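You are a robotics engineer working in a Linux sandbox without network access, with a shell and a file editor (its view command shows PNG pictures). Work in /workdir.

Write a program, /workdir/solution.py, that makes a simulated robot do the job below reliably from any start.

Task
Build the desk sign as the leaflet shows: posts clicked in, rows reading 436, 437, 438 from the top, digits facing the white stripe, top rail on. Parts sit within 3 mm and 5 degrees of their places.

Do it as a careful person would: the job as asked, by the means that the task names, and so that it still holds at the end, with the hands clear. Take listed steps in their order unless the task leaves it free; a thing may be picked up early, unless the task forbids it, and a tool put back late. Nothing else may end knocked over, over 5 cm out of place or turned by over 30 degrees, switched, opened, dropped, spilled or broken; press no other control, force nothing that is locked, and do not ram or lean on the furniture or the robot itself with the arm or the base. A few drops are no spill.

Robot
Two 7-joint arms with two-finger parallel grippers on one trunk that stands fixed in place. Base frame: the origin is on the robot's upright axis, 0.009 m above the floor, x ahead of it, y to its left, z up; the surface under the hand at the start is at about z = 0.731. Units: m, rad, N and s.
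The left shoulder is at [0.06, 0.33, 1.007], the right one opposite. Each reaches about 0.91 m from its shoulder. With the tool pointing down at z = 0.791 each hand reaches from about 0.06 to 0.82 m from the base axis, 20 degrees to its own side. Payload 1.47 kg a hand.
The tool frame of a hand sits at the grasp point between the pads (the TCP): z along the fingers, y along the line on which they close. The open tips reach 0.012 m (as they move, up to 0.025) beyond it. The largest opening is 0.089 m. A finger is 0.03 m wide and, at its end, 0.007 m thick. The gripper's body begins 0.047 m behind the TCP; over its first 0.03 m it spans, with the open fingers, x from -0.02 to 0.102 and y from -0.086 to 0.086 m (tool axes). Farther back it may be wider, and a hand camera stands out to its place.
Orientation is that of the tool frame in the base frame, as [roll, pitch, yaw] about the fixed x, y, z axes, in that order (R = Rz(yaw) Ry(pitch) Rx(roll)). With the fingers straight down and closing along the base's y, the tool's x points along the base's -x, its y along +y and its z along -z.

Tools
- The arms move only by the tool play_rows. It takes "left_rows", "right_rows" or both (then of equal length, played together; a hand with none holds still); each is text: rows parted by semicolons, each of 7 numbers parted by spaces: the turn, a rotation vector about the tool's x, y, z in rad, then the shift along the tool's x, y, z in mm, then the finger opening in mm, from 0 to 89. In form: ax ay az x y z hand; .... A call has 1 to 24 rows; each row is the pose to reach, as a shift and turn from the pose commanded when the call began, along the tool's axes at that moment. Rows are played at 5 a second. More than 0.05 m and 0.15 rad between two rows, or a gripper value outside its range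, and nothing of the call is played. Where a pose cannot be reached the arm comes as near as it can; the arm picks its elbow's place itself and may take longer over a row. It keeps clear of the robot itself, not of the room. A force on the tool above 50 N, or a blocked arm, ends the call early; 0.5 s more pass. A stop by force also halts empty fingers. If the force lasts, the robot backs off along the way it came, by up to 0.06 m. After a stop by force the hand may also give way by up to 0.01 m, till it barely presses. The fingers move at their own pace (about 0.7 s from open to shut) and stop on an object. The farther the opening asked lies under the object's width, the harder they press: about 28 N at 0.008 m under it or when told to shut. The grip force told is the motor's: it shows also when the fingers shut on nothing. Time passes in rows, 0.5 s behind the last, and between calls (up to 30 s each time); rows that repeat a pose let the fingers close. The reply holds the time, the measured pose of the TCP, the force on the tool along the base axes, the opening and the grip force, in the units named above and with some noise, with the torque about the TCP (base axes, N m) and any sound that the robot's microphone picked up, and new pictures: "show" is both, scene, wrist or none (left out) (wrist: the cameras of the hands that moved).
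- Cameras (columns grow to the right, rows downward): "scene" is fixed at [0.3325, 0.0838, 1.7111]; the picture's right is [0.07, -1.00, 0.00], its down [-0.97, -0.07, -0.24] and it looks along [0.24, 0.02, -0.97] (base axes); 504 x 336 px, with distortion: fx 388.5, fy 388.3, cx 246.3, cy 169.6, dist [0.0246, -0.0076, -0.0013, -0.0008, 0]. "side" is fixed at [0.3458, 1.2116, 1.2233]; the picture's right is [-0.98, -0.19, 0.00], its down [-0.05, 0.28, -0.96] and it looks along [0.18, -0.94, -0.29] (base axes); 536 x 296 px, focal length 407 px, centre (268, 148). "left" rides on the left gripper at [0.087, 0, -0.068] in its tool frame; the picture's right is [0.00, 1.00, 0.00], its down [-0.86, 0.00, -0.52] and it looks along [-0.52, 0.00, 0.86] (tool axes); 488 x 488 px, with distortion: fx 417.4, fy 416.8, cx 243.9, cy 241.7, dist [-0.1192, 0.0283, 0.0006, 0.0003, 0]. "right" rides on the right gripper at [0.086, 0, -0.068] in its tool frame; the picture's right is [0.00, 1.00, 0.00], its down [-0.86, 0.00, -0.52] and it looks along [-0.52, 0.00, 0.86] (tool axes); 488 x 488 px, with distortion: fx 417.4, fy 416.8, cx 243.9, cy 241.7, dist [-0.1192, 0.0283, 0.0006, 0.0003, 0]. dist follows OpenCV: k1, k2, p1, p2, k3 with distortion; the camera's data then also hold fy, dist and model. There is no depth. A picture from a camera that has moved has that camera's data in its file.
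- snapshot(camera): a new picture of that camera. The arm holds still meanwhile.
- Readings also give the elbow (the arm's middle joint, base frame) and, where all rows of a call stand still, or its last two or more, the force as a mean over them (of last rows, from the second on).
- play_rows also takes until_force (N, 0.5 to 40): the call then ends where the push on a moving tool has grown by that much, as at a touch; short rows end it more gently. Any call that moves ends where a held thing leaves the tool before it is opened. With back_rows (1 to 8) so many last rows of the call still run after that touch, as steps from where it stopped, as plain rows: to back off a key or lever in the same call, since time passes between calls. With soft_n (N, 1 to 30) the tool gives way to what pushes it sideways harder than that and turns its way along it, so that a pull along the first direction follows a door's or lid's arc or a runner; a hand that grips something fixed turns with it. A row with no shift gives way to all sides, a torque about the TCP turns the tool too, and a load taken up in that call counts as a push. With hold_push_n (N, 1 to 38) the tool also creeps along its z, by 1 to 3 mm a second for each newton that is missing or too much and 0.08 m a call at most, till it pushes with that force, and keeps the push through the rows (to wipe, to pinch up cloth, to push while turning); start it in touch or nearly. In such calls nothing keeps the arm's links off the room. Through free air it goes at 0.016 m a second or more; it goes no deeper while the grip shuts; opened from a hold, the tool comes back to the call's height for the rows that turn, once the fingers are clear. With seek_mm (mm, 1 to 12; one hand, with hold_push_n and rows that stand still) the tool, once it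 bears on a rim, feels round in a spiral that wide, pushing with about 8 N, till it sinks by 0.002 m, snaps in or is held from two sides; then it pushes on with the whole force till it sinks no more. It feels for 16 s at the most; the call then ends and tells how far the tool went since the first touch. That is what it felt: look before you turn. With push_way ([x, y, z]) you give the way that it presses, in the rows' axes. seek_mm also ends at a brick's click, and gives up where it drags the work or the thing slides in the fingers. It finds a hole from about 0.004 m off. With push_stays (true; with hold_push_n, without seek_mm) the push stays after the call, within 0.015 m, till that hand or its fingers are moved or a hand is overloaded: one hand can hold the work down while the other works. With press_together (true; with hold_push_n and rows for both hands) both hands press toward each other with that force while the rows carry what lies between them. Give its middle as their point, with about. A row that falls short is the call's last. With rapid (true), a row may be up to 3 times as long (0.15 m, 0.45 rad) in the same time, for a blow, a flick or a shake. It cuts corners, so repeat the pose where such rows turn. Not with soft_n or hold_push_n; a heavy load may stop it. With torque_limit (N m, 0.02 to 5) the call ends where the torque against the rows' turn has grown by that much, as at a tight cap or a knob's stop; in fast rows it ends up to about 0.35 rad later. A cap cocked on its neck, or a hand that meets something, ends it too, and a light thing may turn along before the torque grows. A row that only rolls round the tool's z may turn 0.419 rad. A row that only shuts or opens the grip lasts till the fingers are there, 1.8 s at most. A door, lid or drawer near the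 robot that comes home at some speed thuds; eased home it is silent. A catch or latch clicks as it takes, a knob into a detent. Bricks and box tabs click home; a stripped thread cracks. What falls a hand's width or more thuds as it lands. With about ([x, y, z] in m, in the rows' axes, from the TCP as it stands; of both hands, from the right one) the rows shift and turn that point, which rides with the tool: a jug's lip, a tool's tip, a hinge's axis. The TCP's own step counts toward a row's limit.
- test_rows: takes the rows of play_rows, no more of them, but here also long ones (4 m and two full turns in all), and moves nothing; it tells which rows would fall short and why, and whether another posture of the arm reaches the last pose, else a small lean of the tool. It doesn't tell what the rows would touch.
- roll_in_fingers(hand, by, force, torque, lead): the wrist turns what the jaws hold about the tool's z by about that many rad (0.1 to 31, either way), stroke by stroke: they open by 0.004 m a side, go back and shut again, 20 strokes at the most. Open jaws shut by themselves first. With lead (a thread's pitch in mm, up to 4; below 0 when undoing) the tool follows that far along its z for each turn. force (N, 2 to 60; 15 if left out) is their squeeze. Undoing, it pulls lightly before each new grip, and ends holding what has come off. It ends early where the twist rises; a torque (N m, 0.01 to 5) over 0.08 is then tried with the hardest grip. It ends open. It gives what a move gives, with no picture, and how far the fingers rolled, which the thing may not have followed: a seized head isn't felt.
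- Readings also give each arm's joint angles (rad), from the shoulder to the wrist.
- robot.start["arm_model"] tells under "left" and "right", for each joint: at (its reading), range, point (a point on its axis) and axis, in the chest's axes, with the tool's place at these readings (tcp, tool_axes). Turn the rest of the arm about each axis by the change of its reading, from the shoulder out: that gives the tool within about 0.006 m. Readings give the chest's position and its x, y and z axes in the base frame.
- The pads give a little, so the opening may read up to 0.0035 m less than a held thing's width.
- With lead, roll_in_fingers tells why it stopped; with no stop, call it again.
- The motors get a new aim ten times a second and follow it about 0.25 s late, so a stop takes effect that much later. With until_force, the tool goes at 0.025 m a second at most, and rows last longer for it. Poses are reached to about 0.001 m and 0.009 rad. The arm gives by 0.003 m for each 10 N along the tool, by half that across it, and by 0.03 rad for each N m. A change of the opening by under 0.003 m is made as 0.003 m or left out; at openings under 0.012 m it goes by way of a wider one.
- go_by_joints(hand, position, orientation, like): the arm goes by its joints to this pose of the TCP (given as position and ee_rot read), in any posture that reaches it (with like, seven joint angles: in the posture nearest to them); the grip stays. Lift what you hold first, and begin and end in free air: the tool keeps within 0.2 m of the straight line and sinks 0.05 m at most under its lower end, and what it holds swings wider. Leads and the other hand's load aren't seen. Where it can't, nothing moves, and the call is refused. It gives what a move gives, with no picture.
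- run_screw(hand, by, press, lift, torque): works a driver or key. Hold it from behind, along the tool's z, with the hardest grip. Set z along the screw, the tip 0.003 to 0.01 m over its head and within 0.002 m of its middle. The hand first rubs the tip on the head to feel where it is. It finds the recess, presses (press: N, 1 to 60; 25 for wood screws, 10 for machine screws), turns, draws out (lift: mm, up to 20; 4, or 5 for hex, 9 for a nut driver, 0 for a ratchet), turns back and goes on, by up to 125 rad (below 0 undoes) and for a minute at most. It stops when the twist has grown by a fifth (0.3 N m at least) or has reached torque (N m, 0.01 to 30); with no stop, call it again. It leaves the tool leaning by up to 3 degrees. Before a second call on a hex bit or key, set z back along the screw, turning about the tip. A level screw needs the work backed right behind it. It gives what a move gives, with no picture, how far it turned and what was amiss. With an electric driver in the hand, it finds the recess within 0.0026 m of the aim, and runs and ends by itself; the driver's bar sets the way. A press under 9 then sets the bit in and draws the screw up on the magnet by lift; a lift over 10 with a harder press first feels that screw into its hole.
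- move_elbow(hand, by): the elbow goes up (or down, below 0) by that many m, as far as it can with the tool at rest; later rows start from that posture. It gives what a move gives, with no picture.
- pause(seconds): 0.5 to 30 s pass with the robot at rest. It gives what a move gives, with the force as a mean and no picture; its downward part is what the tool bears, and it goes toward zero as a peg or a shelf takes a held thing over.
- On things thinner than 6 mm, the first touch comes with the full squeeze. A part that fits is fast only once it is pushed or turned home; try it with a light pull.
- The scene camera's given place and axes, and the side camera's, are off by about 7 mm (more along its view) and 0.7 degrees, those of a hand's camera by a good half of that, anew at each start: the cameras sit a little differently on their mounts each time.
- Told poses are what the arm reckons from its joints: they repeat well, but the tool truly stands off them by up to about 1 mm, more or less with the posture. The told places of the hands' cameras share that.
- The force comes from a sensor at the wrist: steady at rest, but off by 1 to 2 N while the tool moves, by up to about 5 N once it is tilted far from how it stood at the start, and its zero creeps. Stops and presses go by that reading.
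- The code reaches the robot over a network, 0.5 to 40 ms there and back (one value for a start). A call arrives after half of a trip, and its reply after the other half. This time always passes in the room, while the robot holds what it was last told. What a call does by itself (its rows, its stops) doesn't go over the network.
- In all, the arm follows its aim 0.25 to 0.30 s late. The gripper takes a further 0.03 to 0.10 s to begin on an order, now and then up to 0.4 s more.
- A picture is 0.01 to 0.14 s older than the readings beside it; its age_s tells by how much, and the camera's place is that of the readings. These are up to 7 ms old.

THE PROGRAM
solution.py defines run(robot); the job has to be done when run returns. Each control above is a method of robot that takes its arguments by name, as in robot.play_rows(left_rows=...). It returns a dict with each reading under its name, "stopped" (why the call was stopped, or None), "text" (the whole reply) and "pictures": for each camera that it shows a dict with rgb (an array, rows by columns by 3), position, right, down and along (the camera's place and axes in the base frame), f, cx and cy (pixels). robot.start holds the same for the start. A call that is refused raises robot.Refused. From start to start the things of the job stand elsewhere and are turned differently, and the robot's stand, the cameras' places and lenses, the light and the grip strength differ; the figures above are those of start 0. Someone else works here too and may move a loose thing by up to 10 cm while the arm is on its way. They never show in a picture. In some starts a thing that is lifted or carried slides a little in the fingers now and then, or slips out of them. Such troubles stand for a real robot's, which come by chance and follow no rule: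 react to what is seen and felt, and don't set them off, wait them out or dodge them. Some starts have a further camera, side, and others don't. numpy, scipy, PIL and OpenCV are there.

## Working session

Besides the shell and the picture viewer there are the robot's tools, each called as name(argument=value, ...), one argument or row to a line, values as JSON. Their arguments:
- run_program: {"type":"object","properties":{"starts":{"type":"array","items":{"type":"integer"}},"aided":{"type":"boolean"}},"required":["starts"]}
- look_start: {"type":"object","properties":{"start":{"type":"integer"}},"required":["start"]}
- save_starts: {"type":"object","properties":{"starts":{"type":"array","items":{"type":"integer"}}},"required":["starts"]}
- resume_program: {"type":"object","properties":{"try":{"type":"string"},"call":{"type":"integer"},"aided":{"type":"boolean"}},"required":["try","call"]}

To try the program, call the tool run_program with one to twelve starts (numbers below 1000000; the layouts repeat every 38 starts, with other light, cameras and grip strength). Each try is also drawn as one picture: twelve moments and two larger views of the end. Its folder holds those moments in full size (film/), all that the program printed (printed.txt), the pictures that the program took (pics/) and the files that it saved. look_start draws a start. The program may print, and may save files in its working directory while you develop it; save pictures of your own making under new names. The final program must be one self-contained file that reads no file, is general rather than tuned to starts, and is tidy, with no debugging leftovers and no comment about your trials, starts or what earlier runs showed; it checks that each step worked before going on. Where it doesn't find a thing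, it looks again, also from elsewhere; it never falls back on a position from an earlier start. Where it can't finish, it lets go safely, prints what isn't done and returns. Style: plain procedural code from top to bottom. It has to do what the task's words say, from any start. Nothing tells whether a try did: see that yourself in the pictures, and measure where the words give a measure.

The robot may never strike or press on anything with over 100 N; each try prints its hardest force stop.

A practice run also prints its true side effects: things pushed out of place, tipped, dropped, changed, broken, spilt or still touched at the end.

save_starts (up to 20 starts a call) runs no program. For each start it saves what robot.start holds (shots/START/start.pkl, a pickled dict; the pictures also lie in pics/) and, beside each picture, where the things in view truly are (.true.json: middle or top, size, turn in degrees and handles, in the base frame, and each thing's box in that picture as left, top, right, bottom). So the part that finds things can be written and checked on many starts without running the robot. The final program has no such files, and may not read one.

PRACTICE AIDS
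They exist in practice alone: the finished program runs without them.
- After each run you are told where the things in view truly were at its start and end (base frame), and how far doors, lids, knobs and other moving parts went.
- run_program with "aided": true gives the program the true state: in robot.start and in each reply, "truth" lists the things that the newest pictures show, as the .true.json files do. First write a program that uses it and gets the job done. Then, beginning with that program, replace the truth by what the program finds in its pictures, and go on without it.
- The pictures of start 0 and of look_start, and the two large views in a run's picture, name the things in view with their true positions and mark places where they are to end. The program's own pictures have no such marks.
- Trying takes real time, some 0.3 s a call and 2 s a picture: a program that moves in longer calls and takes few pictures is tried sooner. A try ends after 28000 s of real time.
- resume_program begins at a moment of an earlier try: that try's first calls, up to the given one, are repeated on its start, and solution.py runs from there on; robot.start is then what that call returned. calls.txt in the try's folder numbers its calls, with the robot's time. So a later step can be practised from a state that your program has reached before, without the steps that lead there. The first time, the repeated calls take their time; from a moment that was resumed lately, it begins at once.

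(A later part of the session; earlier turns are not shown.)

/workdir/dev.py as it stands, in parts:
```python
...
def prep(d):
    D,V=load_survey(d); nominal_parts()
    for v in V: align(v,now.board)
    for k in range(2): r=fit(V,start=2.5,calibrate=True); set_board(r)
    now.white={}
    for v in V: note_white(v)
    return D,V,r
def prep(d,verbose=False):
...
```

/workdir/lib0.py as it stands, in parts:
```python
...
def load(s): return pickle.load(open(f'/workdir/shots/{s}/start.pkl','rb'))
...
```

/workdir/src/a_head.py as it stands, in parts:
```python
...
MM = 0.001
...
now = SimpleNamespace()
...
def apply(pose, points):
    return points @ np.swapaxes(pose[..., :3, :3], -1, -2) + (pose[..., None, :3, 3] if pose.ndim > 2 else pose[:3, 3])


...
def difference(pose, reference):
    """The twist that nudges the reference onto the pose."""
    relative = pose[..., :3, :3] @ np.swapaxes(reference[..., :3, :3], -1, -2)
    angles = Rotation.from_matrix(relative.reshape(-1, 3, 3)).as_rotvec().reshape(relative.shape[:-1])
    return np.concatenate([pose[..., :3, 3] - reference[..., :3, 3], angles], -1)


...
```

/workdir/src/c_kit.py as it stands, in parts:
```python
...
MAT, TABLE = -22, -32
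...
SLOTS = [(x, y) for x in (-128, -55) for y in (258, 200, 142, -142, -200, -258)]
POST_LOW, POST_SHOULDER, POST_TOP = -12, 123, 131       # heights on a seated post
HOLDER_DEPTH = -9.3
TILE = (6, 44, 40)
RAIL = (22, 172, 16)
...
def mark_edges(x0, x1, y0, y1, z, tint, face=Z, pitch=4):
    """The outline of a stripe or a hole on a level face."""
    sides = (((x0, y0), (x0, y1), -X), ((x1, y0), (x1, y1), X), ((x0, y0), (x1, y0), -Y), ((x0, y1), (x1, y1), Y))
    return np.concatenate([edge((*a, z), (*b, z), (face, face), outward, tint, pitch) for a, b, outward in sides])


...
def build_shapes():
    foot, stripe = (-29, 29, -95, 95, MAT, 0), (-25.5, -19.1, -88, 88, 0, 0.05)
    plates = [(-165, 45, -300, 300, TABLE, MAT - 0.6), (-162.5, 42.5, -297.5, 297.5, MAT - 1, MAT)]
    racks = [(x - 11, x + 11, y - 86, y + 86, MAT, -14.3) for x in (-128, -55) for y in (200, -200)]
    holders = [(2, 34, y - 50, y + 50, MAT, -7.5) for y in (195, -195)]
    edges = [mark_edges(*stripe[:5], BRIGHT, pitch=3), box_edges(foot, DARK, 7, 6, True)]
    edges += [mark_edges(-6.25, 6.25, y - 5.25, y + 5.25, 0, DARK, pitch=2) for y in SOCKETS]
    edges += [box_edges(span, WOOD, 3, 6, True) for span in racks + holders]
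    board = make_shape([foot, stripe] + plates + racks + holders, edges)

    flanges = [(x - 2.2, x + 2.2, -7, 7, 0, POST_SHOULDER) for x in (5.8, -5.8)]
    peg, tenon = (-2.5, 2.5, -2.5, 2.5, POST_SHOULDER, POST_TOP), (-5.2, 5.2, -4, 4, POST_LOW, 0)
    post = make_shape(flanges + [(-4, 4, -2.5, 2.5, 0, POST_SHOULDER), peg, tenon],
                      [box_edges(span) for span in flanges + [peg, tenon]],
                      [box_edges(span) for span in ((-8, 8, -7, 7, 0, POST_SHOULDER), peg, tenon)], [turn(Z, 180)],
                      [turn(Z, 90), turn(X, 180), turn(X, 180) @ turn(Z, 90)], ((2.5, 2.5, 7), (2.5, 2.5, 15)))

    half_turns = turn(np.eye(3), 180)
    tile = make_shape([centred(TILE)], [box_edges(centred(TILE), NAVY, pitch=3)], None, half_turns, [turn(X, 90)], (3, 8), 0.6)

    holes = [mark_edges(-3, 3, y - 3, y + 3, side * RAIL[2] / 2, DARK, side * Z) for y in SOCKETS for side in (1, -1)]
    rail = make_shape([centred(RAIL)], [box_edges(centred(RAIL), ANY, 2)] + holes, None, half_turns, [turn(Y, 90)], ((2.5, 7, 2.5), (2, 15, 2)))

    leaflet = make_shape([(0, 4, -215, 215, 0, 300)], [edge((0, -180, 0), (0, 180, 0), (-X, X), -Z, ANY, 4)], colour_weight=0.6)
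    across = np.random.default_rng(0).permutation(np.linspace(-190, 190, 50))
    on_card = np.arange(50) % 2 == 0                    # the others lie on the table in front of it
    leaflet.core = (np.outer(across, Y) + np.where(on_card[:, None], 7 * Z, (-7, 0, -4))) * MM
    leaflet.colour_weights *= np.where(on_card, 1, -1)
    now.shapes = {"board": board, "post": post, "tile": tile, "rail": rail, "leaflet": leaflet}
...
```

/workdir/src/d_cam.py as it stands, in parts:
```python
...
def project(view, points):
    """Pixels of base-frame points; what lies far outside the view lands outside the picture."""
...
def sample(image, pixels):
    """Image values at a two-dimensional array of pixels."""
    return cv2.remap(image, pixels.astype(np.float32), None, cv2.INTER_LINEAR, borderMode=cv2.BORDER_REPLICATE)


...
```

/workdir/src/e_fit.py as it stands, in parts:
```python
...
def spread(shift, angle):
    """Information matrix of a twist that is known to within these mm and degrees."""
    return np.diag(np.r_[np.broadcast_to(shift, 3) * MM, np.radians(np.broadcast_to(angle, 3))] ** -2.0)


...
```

View /workdir/v/a.png

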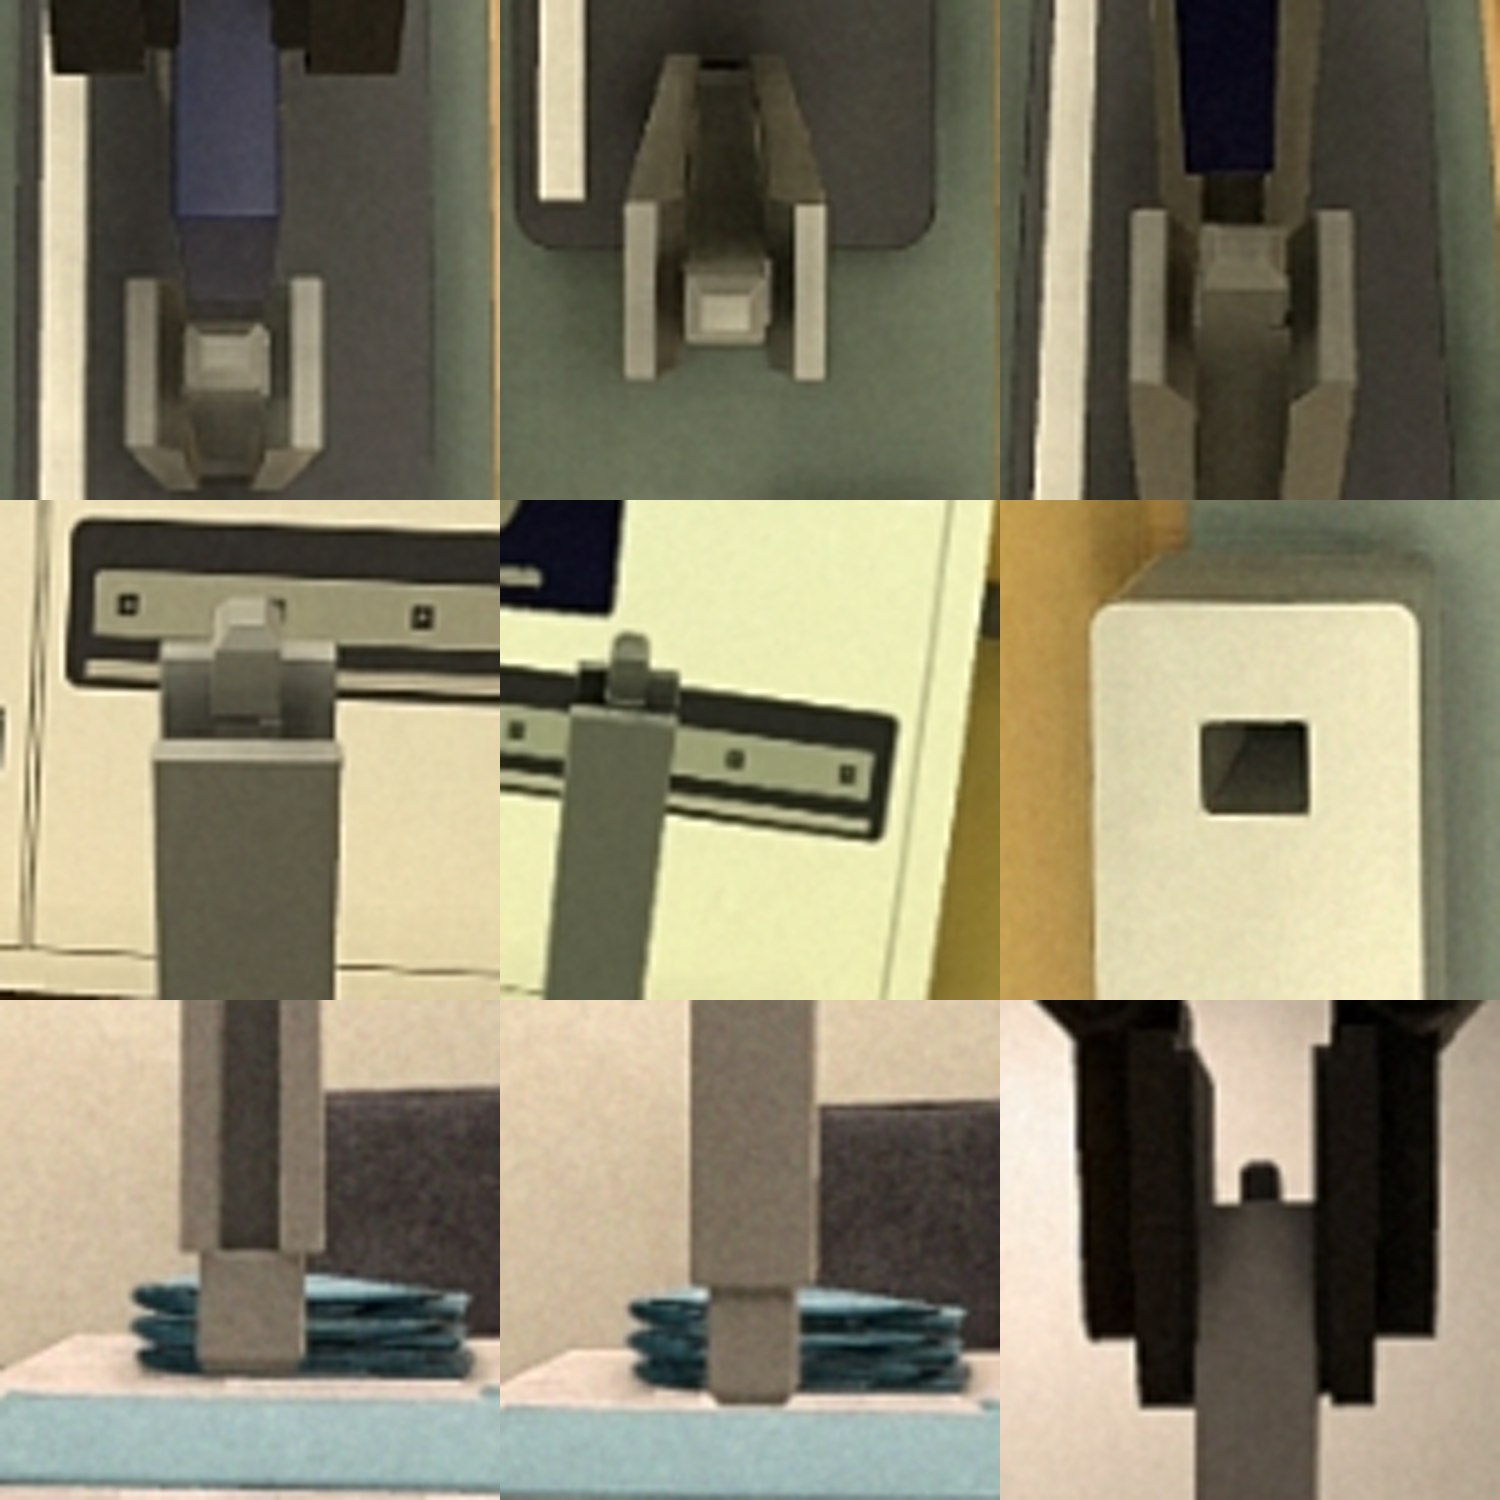

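```bash
cd /workdir && sed -n '/^def run/,$p' runs/009_start38/solution.py | head -70; cut -c1-230 runs/009_start38/printed.txt | head -50; python - <<'E'
import json,glob
out=[]
for s in range(38):
    T={}
    for f in glob.glob('shots/%d/pics/*.true.json'%s):
        for t in json.load(open(f))['things']: T[(t['name'],tuple(t['centre']))]=t
    out.append((s,[(t['yaw'],t['tilt'],round(1000*(t['foot_top_z'][1]-t['foot_top_z'][0]))) for t in T.values() if 'rail' in t['name']][:1],max([t['tilt'] for t in T.values() if 'tile' in t['name'] or 'post' in t['name']])))
print(out)
E
```

```text
def run(robot):
    init(robot)
    o = np.array([0.6772, 0.0985, 0.81]); s = 0.9589; B = Rz(-2.79)
    foot = np.array([0.66, 0.0993, 0.7619])
    at = lambda x, y, z: foot + B @ np.array([x, y, z]) * s
    def tr(r, k): print([(t["centre"], t["yaw"], t["tilt"]) for t in r["truth"] if k in t["name"]])
    move("right", [0.45, -0.25, 1.05], DOWN, quiet=True)
    h = "left"
    for y, th in ((0.075, 0), (0.025, 10), (-0.025, 20), (-0.075, 30)):
        R = B @ Ry(-th) @ DOWN
        tcp = at(0, y, 0.131) - 0.025 * R[:, 2]
        move(h, tcp + [0, 0, 0.03], R, g=0, quiet=True)
        move(h, tcp + [0, 0, 0.006], R, step=0.01, quiet=True)
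        move(h, tcp - [0, 0, 0.005], step=0.002, until_force=3); print("touch at", pose(h)[0] - tcp)
        for k in range(14):
            r = move(h, S[h][0] - [0, 0, 0.003], hold=1) if 0 else None
            rows = "0 0 0 %f %f %f 0" % tuple(R.T @ [0, 0, -3.0])
            S["r"] = r = robot.play_rows(left_rows=rows)
            print("   ", np.array(r["left_position"]) - tcp, r["left_contact_force"], "snap" in r["text"])
            if "snap" in r["text"] or r["left_contact_force"][2] > 38: break
        S[h] = (S[h][0] - [0, 0, 0.003 * (k + 1)], R)
        move(h, tcp + [0, 0, 0.03], R, step=0.02)
    tr(snap(h, "pressed"), "post")
    # tile, edge grip
    R = B @ Ry(-15) @ DOWN
    top = at(-0.055, 0.142, 0.018)
    off = np.array([0, 0, -0.008]) - 0.024 * R[:, 2]
    move(h, top + off + [0, 0, 0.16], R, g=47, quiet=True)
    move(h, top + off + [0, 0, 0.03], R, quiet=True)
    move(h, top + off, R, step=0.005, until_force=5); snap(h, "edge pre")
    move(h, g=0)
    move(h, top + off + [0, 0, 0.17], R, quiet=True)
    goal = at(0, 0.05, 0.131 + 0.04) + off
    move(h, goal + [0, 0, 0.015], R, quiet=True); move(h, goal + [0, 0, 0.003], R, step=0.005); snap(h, "edge hover")
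    move(h, goal - [0, 0, 0.024], R, step=0.002, until_force=5); snap(h, "edge in")
    move(h, g=52, hold=2)
    move(h, goal + [0, 0, 0.02], R, quiet=True); tr(snap(h, "edge done"), "four")
    # tiles, face grip
    joints("right", at(-0.14, -0.05, 0.23), Rz(12) @ B @ Ry(-30) @ DOWN)
    for src, col, th in (((-0.128, 0.142), 0.0, 25), ((-0.055, 0.2), -0.05, 0)):
        R = B @ Rx(-th) @ Rz(90) @ DOWN
        top = at(*src, 0.018)
        off = np.array([0, 0, -0.009 - 0.003 * (th == 0)]) - 0.025 * R[:, 2]
        move(h, at(0, 0.15, 0.2), R, g=25, quiet=True)
        move(h, top + off + [0, 0, 0.16], R, quiet=True)
        move(h, top + off + [0, 0, 0.03], R, quiet=True)
        move(h, top + off, R, step=0.005, until_force=5); snap(h, "face pre")
        move(h, g=0)
        move(h, top + off + [0, 0, 0.17], R, quiet=True)
        goal = at(0, col, 0.131 + 0.04) + off
        move(h, goal + [0, 0, 0.015], R, quiet=True); move(h, goal + [0, 0, 0.003], R, step=0.005); snap(h, "face hover"); snap("right", "watch")
        move(h, goal - [0, 0, 0.048 if th else 0.095], R, step=0.004, until_force=5); snap("right", "face in")
        move(h, g=14, hold=2)
        move(h, goal + [0, 0, 0.02], R, quiet=True); r = snap("right", "face done"); tr(r, "three"); tr(r, "six")
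 left t 149.5 [0.6639 0.1712 0.9111] err [0.4 0.1 3.6] [2. 2. 2.] F [-0.2, -0.7, 0.9] T [0.13, -0.02, -0.01] w 0.0 22.5 ['stopped in row 6 (left hand): the force on the tool changed ']
touch at [ 0.0004  0.0001 -0.0014]
    [ 0.0009 -0.0004 -0.0014] [-0.2, -0.7, 4.3] False
    [ 0.0011 -0.0003 -0.0016] [0.1, -0.7, 8.2] False
    [ 0.0021 -0.0007 -0.0018] [0.6, -0.8, 12.4] False
    [ 0.002  -0.0017 -0.002 ] [0.2, -0.8, 16.0] False
    [ 0.0028 -0.002  -0.0019] [0.3, -0.8, 18.6] False
    [ 0.0032 -0.0025 -0.0021] [0.6, -0.9, 21.8] False
    [ 0.0021 -0.0008 -0.0029] [-6.1, 3.1, 27.8] True
 left t 156.0 [0.6629 0.1714 0.9432] err [-0.6  0.3  0.7] [2. 2. 2.] F [0.2, -0.4, 0.1] T [0.08, 0.02, -0.01] w 0.0 22.8 []
 left t 159.9 [0.6565 0.1237 0.9111] err [-0.3  0.2  4. ] [2. 1. 1.] F [0.1, -0.3, 1.0] T [0.07, 0.03, 0.01] w 0.0 22.8 ['stopped in row 6 (left hand): the force on the tool changed ']
touch at [-0.0003  0.0002 -0.001 ]
    [ 0.0002 -0.0003 -0.0013] [0.1, -0.4, 4.5] False
    [ 0.0011 -0.0015 -0.0014] [0.3, -0.5, 8.6] False
    [ 0.0009 -0.0015 -0.0015] [0.1, -0.5, 12.2] False
    [ 0.0019 -0.0025 -0.0017] [0.0, -0.6, 15.5] False
    [ 0.0015 -0.0026 -0.0018] [0.0, -0.6, 17.8] False
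    [ 0.0021 -0.0033 -0.0022] [0.3, -1.3, 21.6] False
    [ 0.0027 -0.0039 -0.0024] [0.4, -1.5, 25.5] False
    [ 0.0018 -0.0008 -0.0027] [-7.1, 5.5, 32.1] True
 left t 167.2 [0.6573 0.1241 0.942 ] err [ 0.5  0.6 -0.1] [ 2. -1.  1.] F [0.3, -0.8, 0.5] T [0.12, 0.07, 0.02] w 0.0 22.5 []
 left t 171.1 [0.6509 0.0757 0.9105] err [ 0.6 -0.1  4.5] [ 5. -0.  2.] F [0.1, -0.7, 1.1] T [0.1, 0.05, 0.04] w 0.0 23.1 ['stopped in row 6 (left hand): the force on the tool changed ']
touch at [ 0.0006 -0.0001 -0.0005]
    [ 0.0011 -0.0009 -0.0011] [-0.1, -0.7, 4.5] False
    [ 0.0009 -0.0014 -0.0015] [0.0, -0.9, 8.1] False
    [ 0.0011 -0.0017 -0.0013] [0.0, -1.0, 10.7] False
    [ 0.0017 -0.0023 -0.0015] [0.2, -1.0, 14.5] False
    [ 0.002  -0.0035 -0.0017] [0.1, -0.7, 17.7] False
    [ 0.003  -0.0039 -0.0022] [0.2, -1.3, 21.1] False
    [ 0.003  -0.0043 -0.0026] [0.2, -1.5, 23.4] False
    [ 0.0029 -0.0004 -0.0027] [-6.2, 7.0, 31.4] True
 left t 178.4 [0.6509 0.0766 0.9414] err [0.6 0.8 0.4] [ 1. -0.  2.] F [0.2, -0.5, 0.6] T [0.07, 0.05, 0.02] w 0.0 22.6 []
 left t 182.3 [0.6442 0.0279 0.9053] err [ 0.2 -0.2  1.1] [ 3. -4.  3.] F [-0.2, -0.7, 2.7] T [0.08, 0.04, 0.06] w 0.0 22.3 []
touch at [ 0.0002 -0.0002 -0.0039]
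    [ 0.0001 -0.0008 -0.0048] [-1.1, -0.5, 5.9] False
    [-0.0002 -0.0012 -0.0051] [-1.7, -0.4, 9.1] False
    [-0.0002 -0.0017 -0.0053] [-3.1, 0.3, 12.9] False
    [-0.0001 -0.0029 -0.0054] [-4.1, 0.4, 16.7] False
    [ 0.0002 -0.0039 -0.0056] [-4.8, 0.8, 20.7] False
    [-0.     -0.0046 -0.0057] [-5.3, 0.4, 23.0] False
    [ 0.0007 -0.005  -0.0056] [-5.5, 1.0, 26.7] False
    [ 0.0002 -0.0061 -0.006 ] [-5.6, 1.1, 30.4] False
    [-0.0018 -0.0051 -0.0133] [-2.4, -0.8, 2.2] False
    [-0.0008 -0.0056 -0.0129] [-2.8, 0.3, 5.7] False
    [-0.     -0.0057 -0.013 ] [-3.1, 0.5, 9.0] False
    [ 0.0005 -0.0062 -0.0131] [-3.4, 1.2, 12.7] False
    [ 0.0003 -0.0071 -0.0138] [-3.6, 0.9, 15.6] False
    [ 0.0003 -0.008  -0.0145] [-3.7, 1.1, 18.3] False
 left t 194.9 [0.6414 0.0242 0.9581] err [-2.6 -3.9 18.9] [ -9. -35.  -1.] F [0.1, -0.2, 0.8] T [0.03, 0.07, 0.03] w 0.0 22.7 ['stops so far: 1, the hardest at 50 N']
[([0.664, 0.171, 0.817], -93.0, 0), ([0.661, 0.123, 0.817], -93.0, 0), ([0.659, 0.075, 0.817], -93.0, 0), ([0.657, 0.027, 0.818], -92.0, 0)]
[(0, [(88.0, 0, 15)], 0), (1, [(-82.0, 0, 17)], 0), (2, [(-170.0, 0, 17)], 0), (3, [(-91.0, 0, 16)], 0), (4, [(-97.0, 0, 17)], 0), (5, [(-92.0, 0, 15)], 0), (6, [(64.0, 0, 16)], 0), (7, [(167.0, 0, 15)], 0), (8, [(86.0, 0, 15)], 0), (9, [(154.0, 0, 16)], 0), (10, [(28.0, 0, 15)], 0), (11, [(-80.0, 0, 15)], 0), (12, [(104.0, 20, 32)], 0), (13, [(146.0, 6, 31)], 0), (14, [(-78.0, 20, 33)], 0), (15, [(8.0, 6, 32)], 0), (16, [(160.0, 6, 33)], 0), (17, [(-78.0, 0, 16)], 0), (18, [(-87.0, 0, 15)], 0), (19, [(-142.0, 0, 16)], 0), (20, [(-54.0, 0, 17)], 0), (21, [(18.0, 0, 16)], 0), (22, [(-90.0, 0, 16)], 0), (23, [(-134.0, 7, 30)], 0), (24, [(137.0, 0, 17)], 0), (25, [(-167.0, 0, 16)], 0), (26, [(173.0, 0, 17)], 0), (27, [(-176.0, 0, 16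)], 0), (28, [(-125.0, 0, 17)], 0), (29, [(-29.0, 7, 31)], 0), (30, [(-87.0, 0, 16)], 0), (31, [(-95.0, 23, 31)], 0), (32, [(-90.0, 0, 15)], 0), (33, [(170.0, 7, 36)], 0), (34, [(-160.0, 0, 15)], 0), (35, [(33.0, 0, 15)], 0), (36, [(72.0, 0, 15)], 0), (37, [(-28.0, 0, 17)], 0)]
```

```bash
cd /workdir && python - <<'E'
import re
p='src/c_kit.py'; s=open(p).read()
s=s.replace('''POST_LOW, POST_SHOULDER, POST_TOP = -12, 123, 131       # heights on a seated post
HOLDER_DEPTH = -9.3
''','''POST_LOW, POST_SHOULDER, POST_TOP = -14, 121, 129       # heights on a seated post
HOLDER_TOP = -7.5
''')
s=s.replace("holders = [(2, 34, y - 50, y + 50, MAT, -7.5)","holders = [(2, 34, y - 50, y + 50, MAT, HOLDER_TOP)")
s=s.replace("peg, tenon = (-2.5, 2.5, -2.5, 2.5, POST_SHOULDER, POST_TOP), (-5.2, 5.2, -4, 4, POST_LOW, 0)","peg, tenon = (-3.2, 3.2, -2.5, 2.5, POST_SHOULDER, POST_TOP), (-5.75, 5.75, -4.75, 4.75, POST_LOW, 0)")
s=s.replace("mark_edges(-3, 3, y - 3, y + 3, side","mark_edges(-3.7, 3.7, y - 3, y + 3, side")
open(p,'w').write(s)
p='dev.py'; s=open(p).read().replace('HOLDER_DEPTH','HOLDER_TOP'); open(p,'w').write(s)
E
cat > t7.py <<'E'
exec(open('dev.py').read())
NAMES=dict(zip(SLOTS,'243 38x364574'.replace(' ','')))
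print(NAMES)
acc={}; rows=[]
for d in sys.argv[1:]:
    D,V,r=prep(d); print(r.found[:,0]/r.seen[:,0]); row=[]
    tiles=[p for p in now.parts if p.kind=='tile']
    DV=[v for v in V if v.tag=='digits']
    res=fit(V[1:],[(t,t.pose,spread(1,2)) for t in tiles],2); print(res.shares)
    print(np.array([difference(np.linalg.inv(t.pose)@p,np.eye(4))*1000 for t,p in zip(tiles,res.poses)]).round(1).T)
    for t,p,slot in zip(tiles,res.poses,[s for s in SLOTS if NAMES[s]!='x']):
        v=DV[0 if slot[1]>0 else 1]
        z,y=np.mgrid[19.75:-20:-0.5,19.75:-20:-0.5]
        pts=apply(p,np.dstack([0*z-3,y,z])*MM*now.scale)
        im=sample(v.image,project(v,pts))[...,:2].mean(2); im=((im-np.percentile(im[:55],20))/(np.percentile(im[:55],95)-np.percentile(im[:55],20))).clip(0,1)
        acc.setdefault(NAMES[slot],[]).append(im); row.append(im)
    rows.append(np.hstack(row))
M={k:np.median(v,0) for k,v in sorted(acc.items())}
rows.append(np.hstack(list(M.values())+[0*im]*4))
cv2.imwrite('v/a.png',cv2.resize(np.vstack(rows)*255,None,fx=1.6,fy=1.6))
pickle.dump(M,open('v/digits.pkl','wb'))
E
python t7.py runs/011_start8 runs/011_start25 runs/011_start12
```

```text
{(-128, 258): '2', (-128, 200): '4', (-128, 142): '3', (-128, -142): '3', (-128, -200): '8', (-128, -258): 'x', (-55, 258): '3', (-55, 200): '6', (-55, 142): '4', (-55, -142): '5', (-55, -200): '7', (-55, -258): '4'}
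[0.79 0.84 0.82 0.92 0.9  0.95 0.87 0.84 0.91 0.92 0.92 0.92 0.95]
[0.88 0.89 0.91 0.87 0.85 0.94 0.87 0.87 0.84 0.88 0.9 ]
[[-0.1 -0.1  0.1  0.   0.2 -0.2 -0.   0.1  0.1  0.  -0.2]
 [-0.1 -0.   0.2 -0.  -0.1 -0.2  0.1  0.2 -0.1  0.   0.1]
 [ 0.1  0.1 -0.  -0.1 -0.1 -0.2 -0.1 -0.1 -0.1 -0.2 -0.2]
 [-0.3 -3.3  2.1 -4.5  0.1 -0.4 -3.8  1.9  0.3  1.   7.9]
 [ 4.6  3.5  2.5  6.6 -5.7 13.7  8.   1.7  3.9  6.6 18.1]
 [-2.  -2.6  1.   0.8  1.6 -2.2 -3.2 -0.4  0.8  3.8  7.6]]
[0.87 0.88 0.89 0.92 0.98 0.98 0.96 0.9  0.9  0.92 0.99 0.98 0.83]
[0.86 0.85 0.91 0.9  0.86 0.9  0.88 0.9  0.88 0.85 0.89]
[[-0.1 -0.1  0.   0.  -0.1  0.   0.1  0.   0.  -0.2 -0.3]
 [ 0.1  0.1  0.1 -0.1  0.   0.   0.1  0.1 -0.1 -0.1  0.1]
 [-0.1 -0.1 -0.1 -0.1 -0.1 -0.2 -0.1 -0.2 -0.2 -0.1 -0.2]
 [-2.9 -1.3 -0.9  0.7  1.6 -3.4  0.9  0.8  1.4 -2.9  6.7]
 [10.8 13.6  4.1  2.4  8.7  8.3  3.   4.8  4.4 14.  22.3]
 [-3.5 -2.2  0.5  1.   2.5 -4.8 -2.3 -0.4  0.3  3.7  8.8]]
[0.81 0.88 0.88 0.92 0.97 0.97 0.95 0.82 0.87 0.91 0.98 0.95 0.88]
[0.88 0.86 0.89 0.87 0.85 0.89 0.88 0.87 0.82 0.83 0.86]
[[ -0.    0.   -0.    0.    0.1   0.    0.2   0.    0.    0.1   0.1]
 [  0.    0.2   0.1  -0.2   0.   -0.1   0.    0.   -0.2  -0.2   0. ]
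 [ -0.   -0.1  -0.   -0.2  -0.1  -0.3  -0.2  -0.1  -0.2  -0.1  -0.3]
 [ -2.8   1.6   0.2   0.7   5.1  -5.4  -2.9  -0.6  -2.1   2.1   1.2]
 [  2.6   0.4  -0.4  -3.4 -12.2   6.7   0.8  -0.1   0.   -7.7  -2.6]
 [ -2.7  -2.3  -3.7  -0.3   1.9  -4.2  -2.5   0.   -0.6  -1.5  -1.4]][ WARN:0@30.335] global loadsave.cpp:1063 imwrite_ Unsupported depth image for selected encoder is fallbacked to CV_8U.
```

View /workdir/v/a.png

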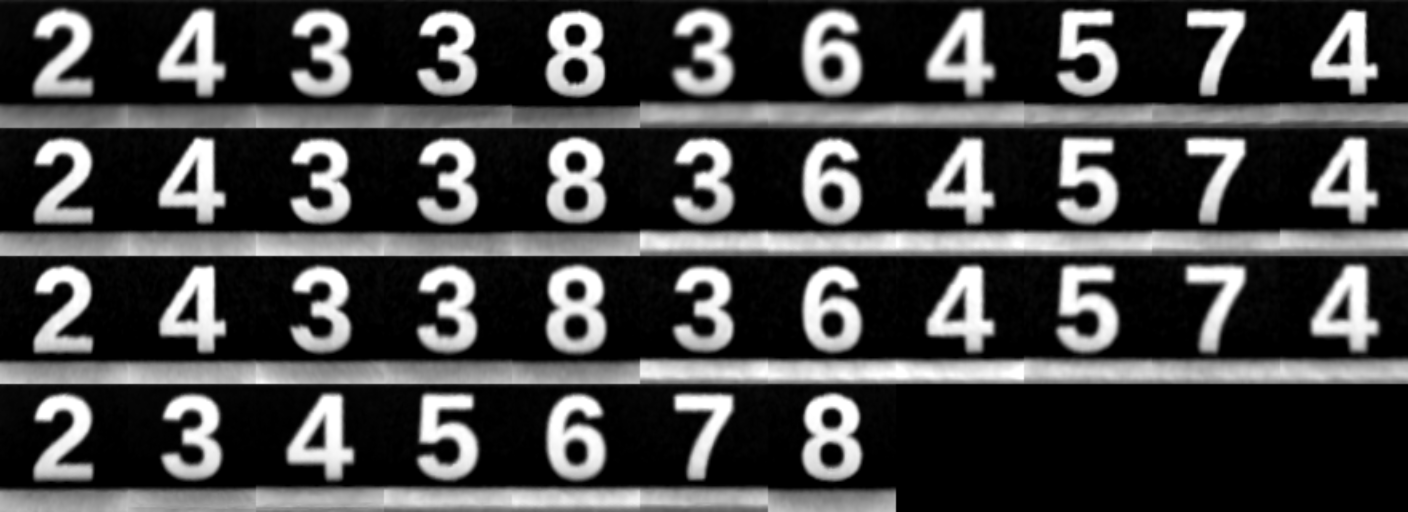

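```bash
cd /workdir && df -h . | tail -1 && python - <<'E'
import pickle,numpy as np,cv2,json,glob
M=pickle.load(open('v/digits.pkl','rb'))
# grid: z,y from 19.75 down by 0.5 ; want z 18..-12 (rows 4..63), y 12..-12 (cols 16..63)
for k,im in M.items():
    a=im[4:64,16:64]; a=a/np.percentile(a,97,axis=1,keepdims=True).clip(0.75)
    b=cv2.resize(a.astype(np.float32),(16,20),interpolation=cv2.INTER_AREA)>0.5
    print('    "%s": "%s",'%(k,np.packbits(b).tobytes().hex()))
# things beside the board
for s in range(38):
    T={}
    for f in glob.glob('shots/%d/pics/*.true.json'%s):
        for t in json.load(open(f))['things']: T[(t['name'],tuple(t['centre']))]=t
    p=np.array(sorted([t["centre"] for t in T.values() if "post" in t["name"]], key=lambda c: -c[1]))
    if len(p)<4: continue
    L=np.linalg.norm(p[0]-p[3]); ey=(p[0]-p[3])/L; ex=np.array([ey[1],-ey[0],0]); o=p.mean(0)
    O=[(t['name'][:12],int((t['centre']-o)@ex*1000+18),int((t['centre']-o)@ey*1000),int((t['foot_top_z'][1]-o[2])*1000+82)) for t in T.values() if not any(w in t['name'] for w in('post','tile','rail'))]
    O.sort(key=lambda t:abs(t[2]))
    if s%3==0: print(s,round(o[1],2),O[:3])
E
```

```text
/dev/vda        252G  1.9G   80G   3% /
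    "2": "000007e01ff01ff83e7c3c3c003c0038007800f001f007c00f801f001e003ff83ffc3ffc3ff80000",
    "3": "000007e00ff81ff83e7c3c3c003c007803f803f003f8007c003c383c3c3c3e7c1ff80ff000800000",
    "4": "000000f801f801f803f803f807780f780e781c783c7838787ffe7ffe7ffe00780078007800300000",
    "5": "00001ff81ff83ff83c003c003c003ff03ff83ffc3c3c003c003c003c3c3c3ffc1ff80ff001c00000",
    "6": "000007e00ff01ff81e781c303c003de03ff03ff83e7c3c3c3c3c3c3c1c3c1f7c0ff80ff001c00000",
    "7": "00003ffc3ffc3ffc003c0078007800f000e001e003c003c003800780078007800700070006000000",
    "8": "000007e01ff81ff83c3c3c3c3c3c1c781ff80ff01ff83c3c3c3c3c3c3c3c3c3c1ff80ff003c00000",
0 0.1 [('filler cap', -141, -407, 19)]
3 0.09 [('filler cap', -145, -407, 17), ('purple cutti', -164, -487, 108)]
6 0.07 []
9 0.17 []
12 0.06 []
15 0.04 [('sign parts b', -54, 0, 29)]
18 0.07 [('sign parts b', -55, 0, 27)]
21 0.03 [('sign parts b', -56, 0, 28)]
24 -0.0 []
27 0.01 []
30 0.11 [('sign parts b', -56, 0, 27)]
33 0.05 []
36 0.03 []
```

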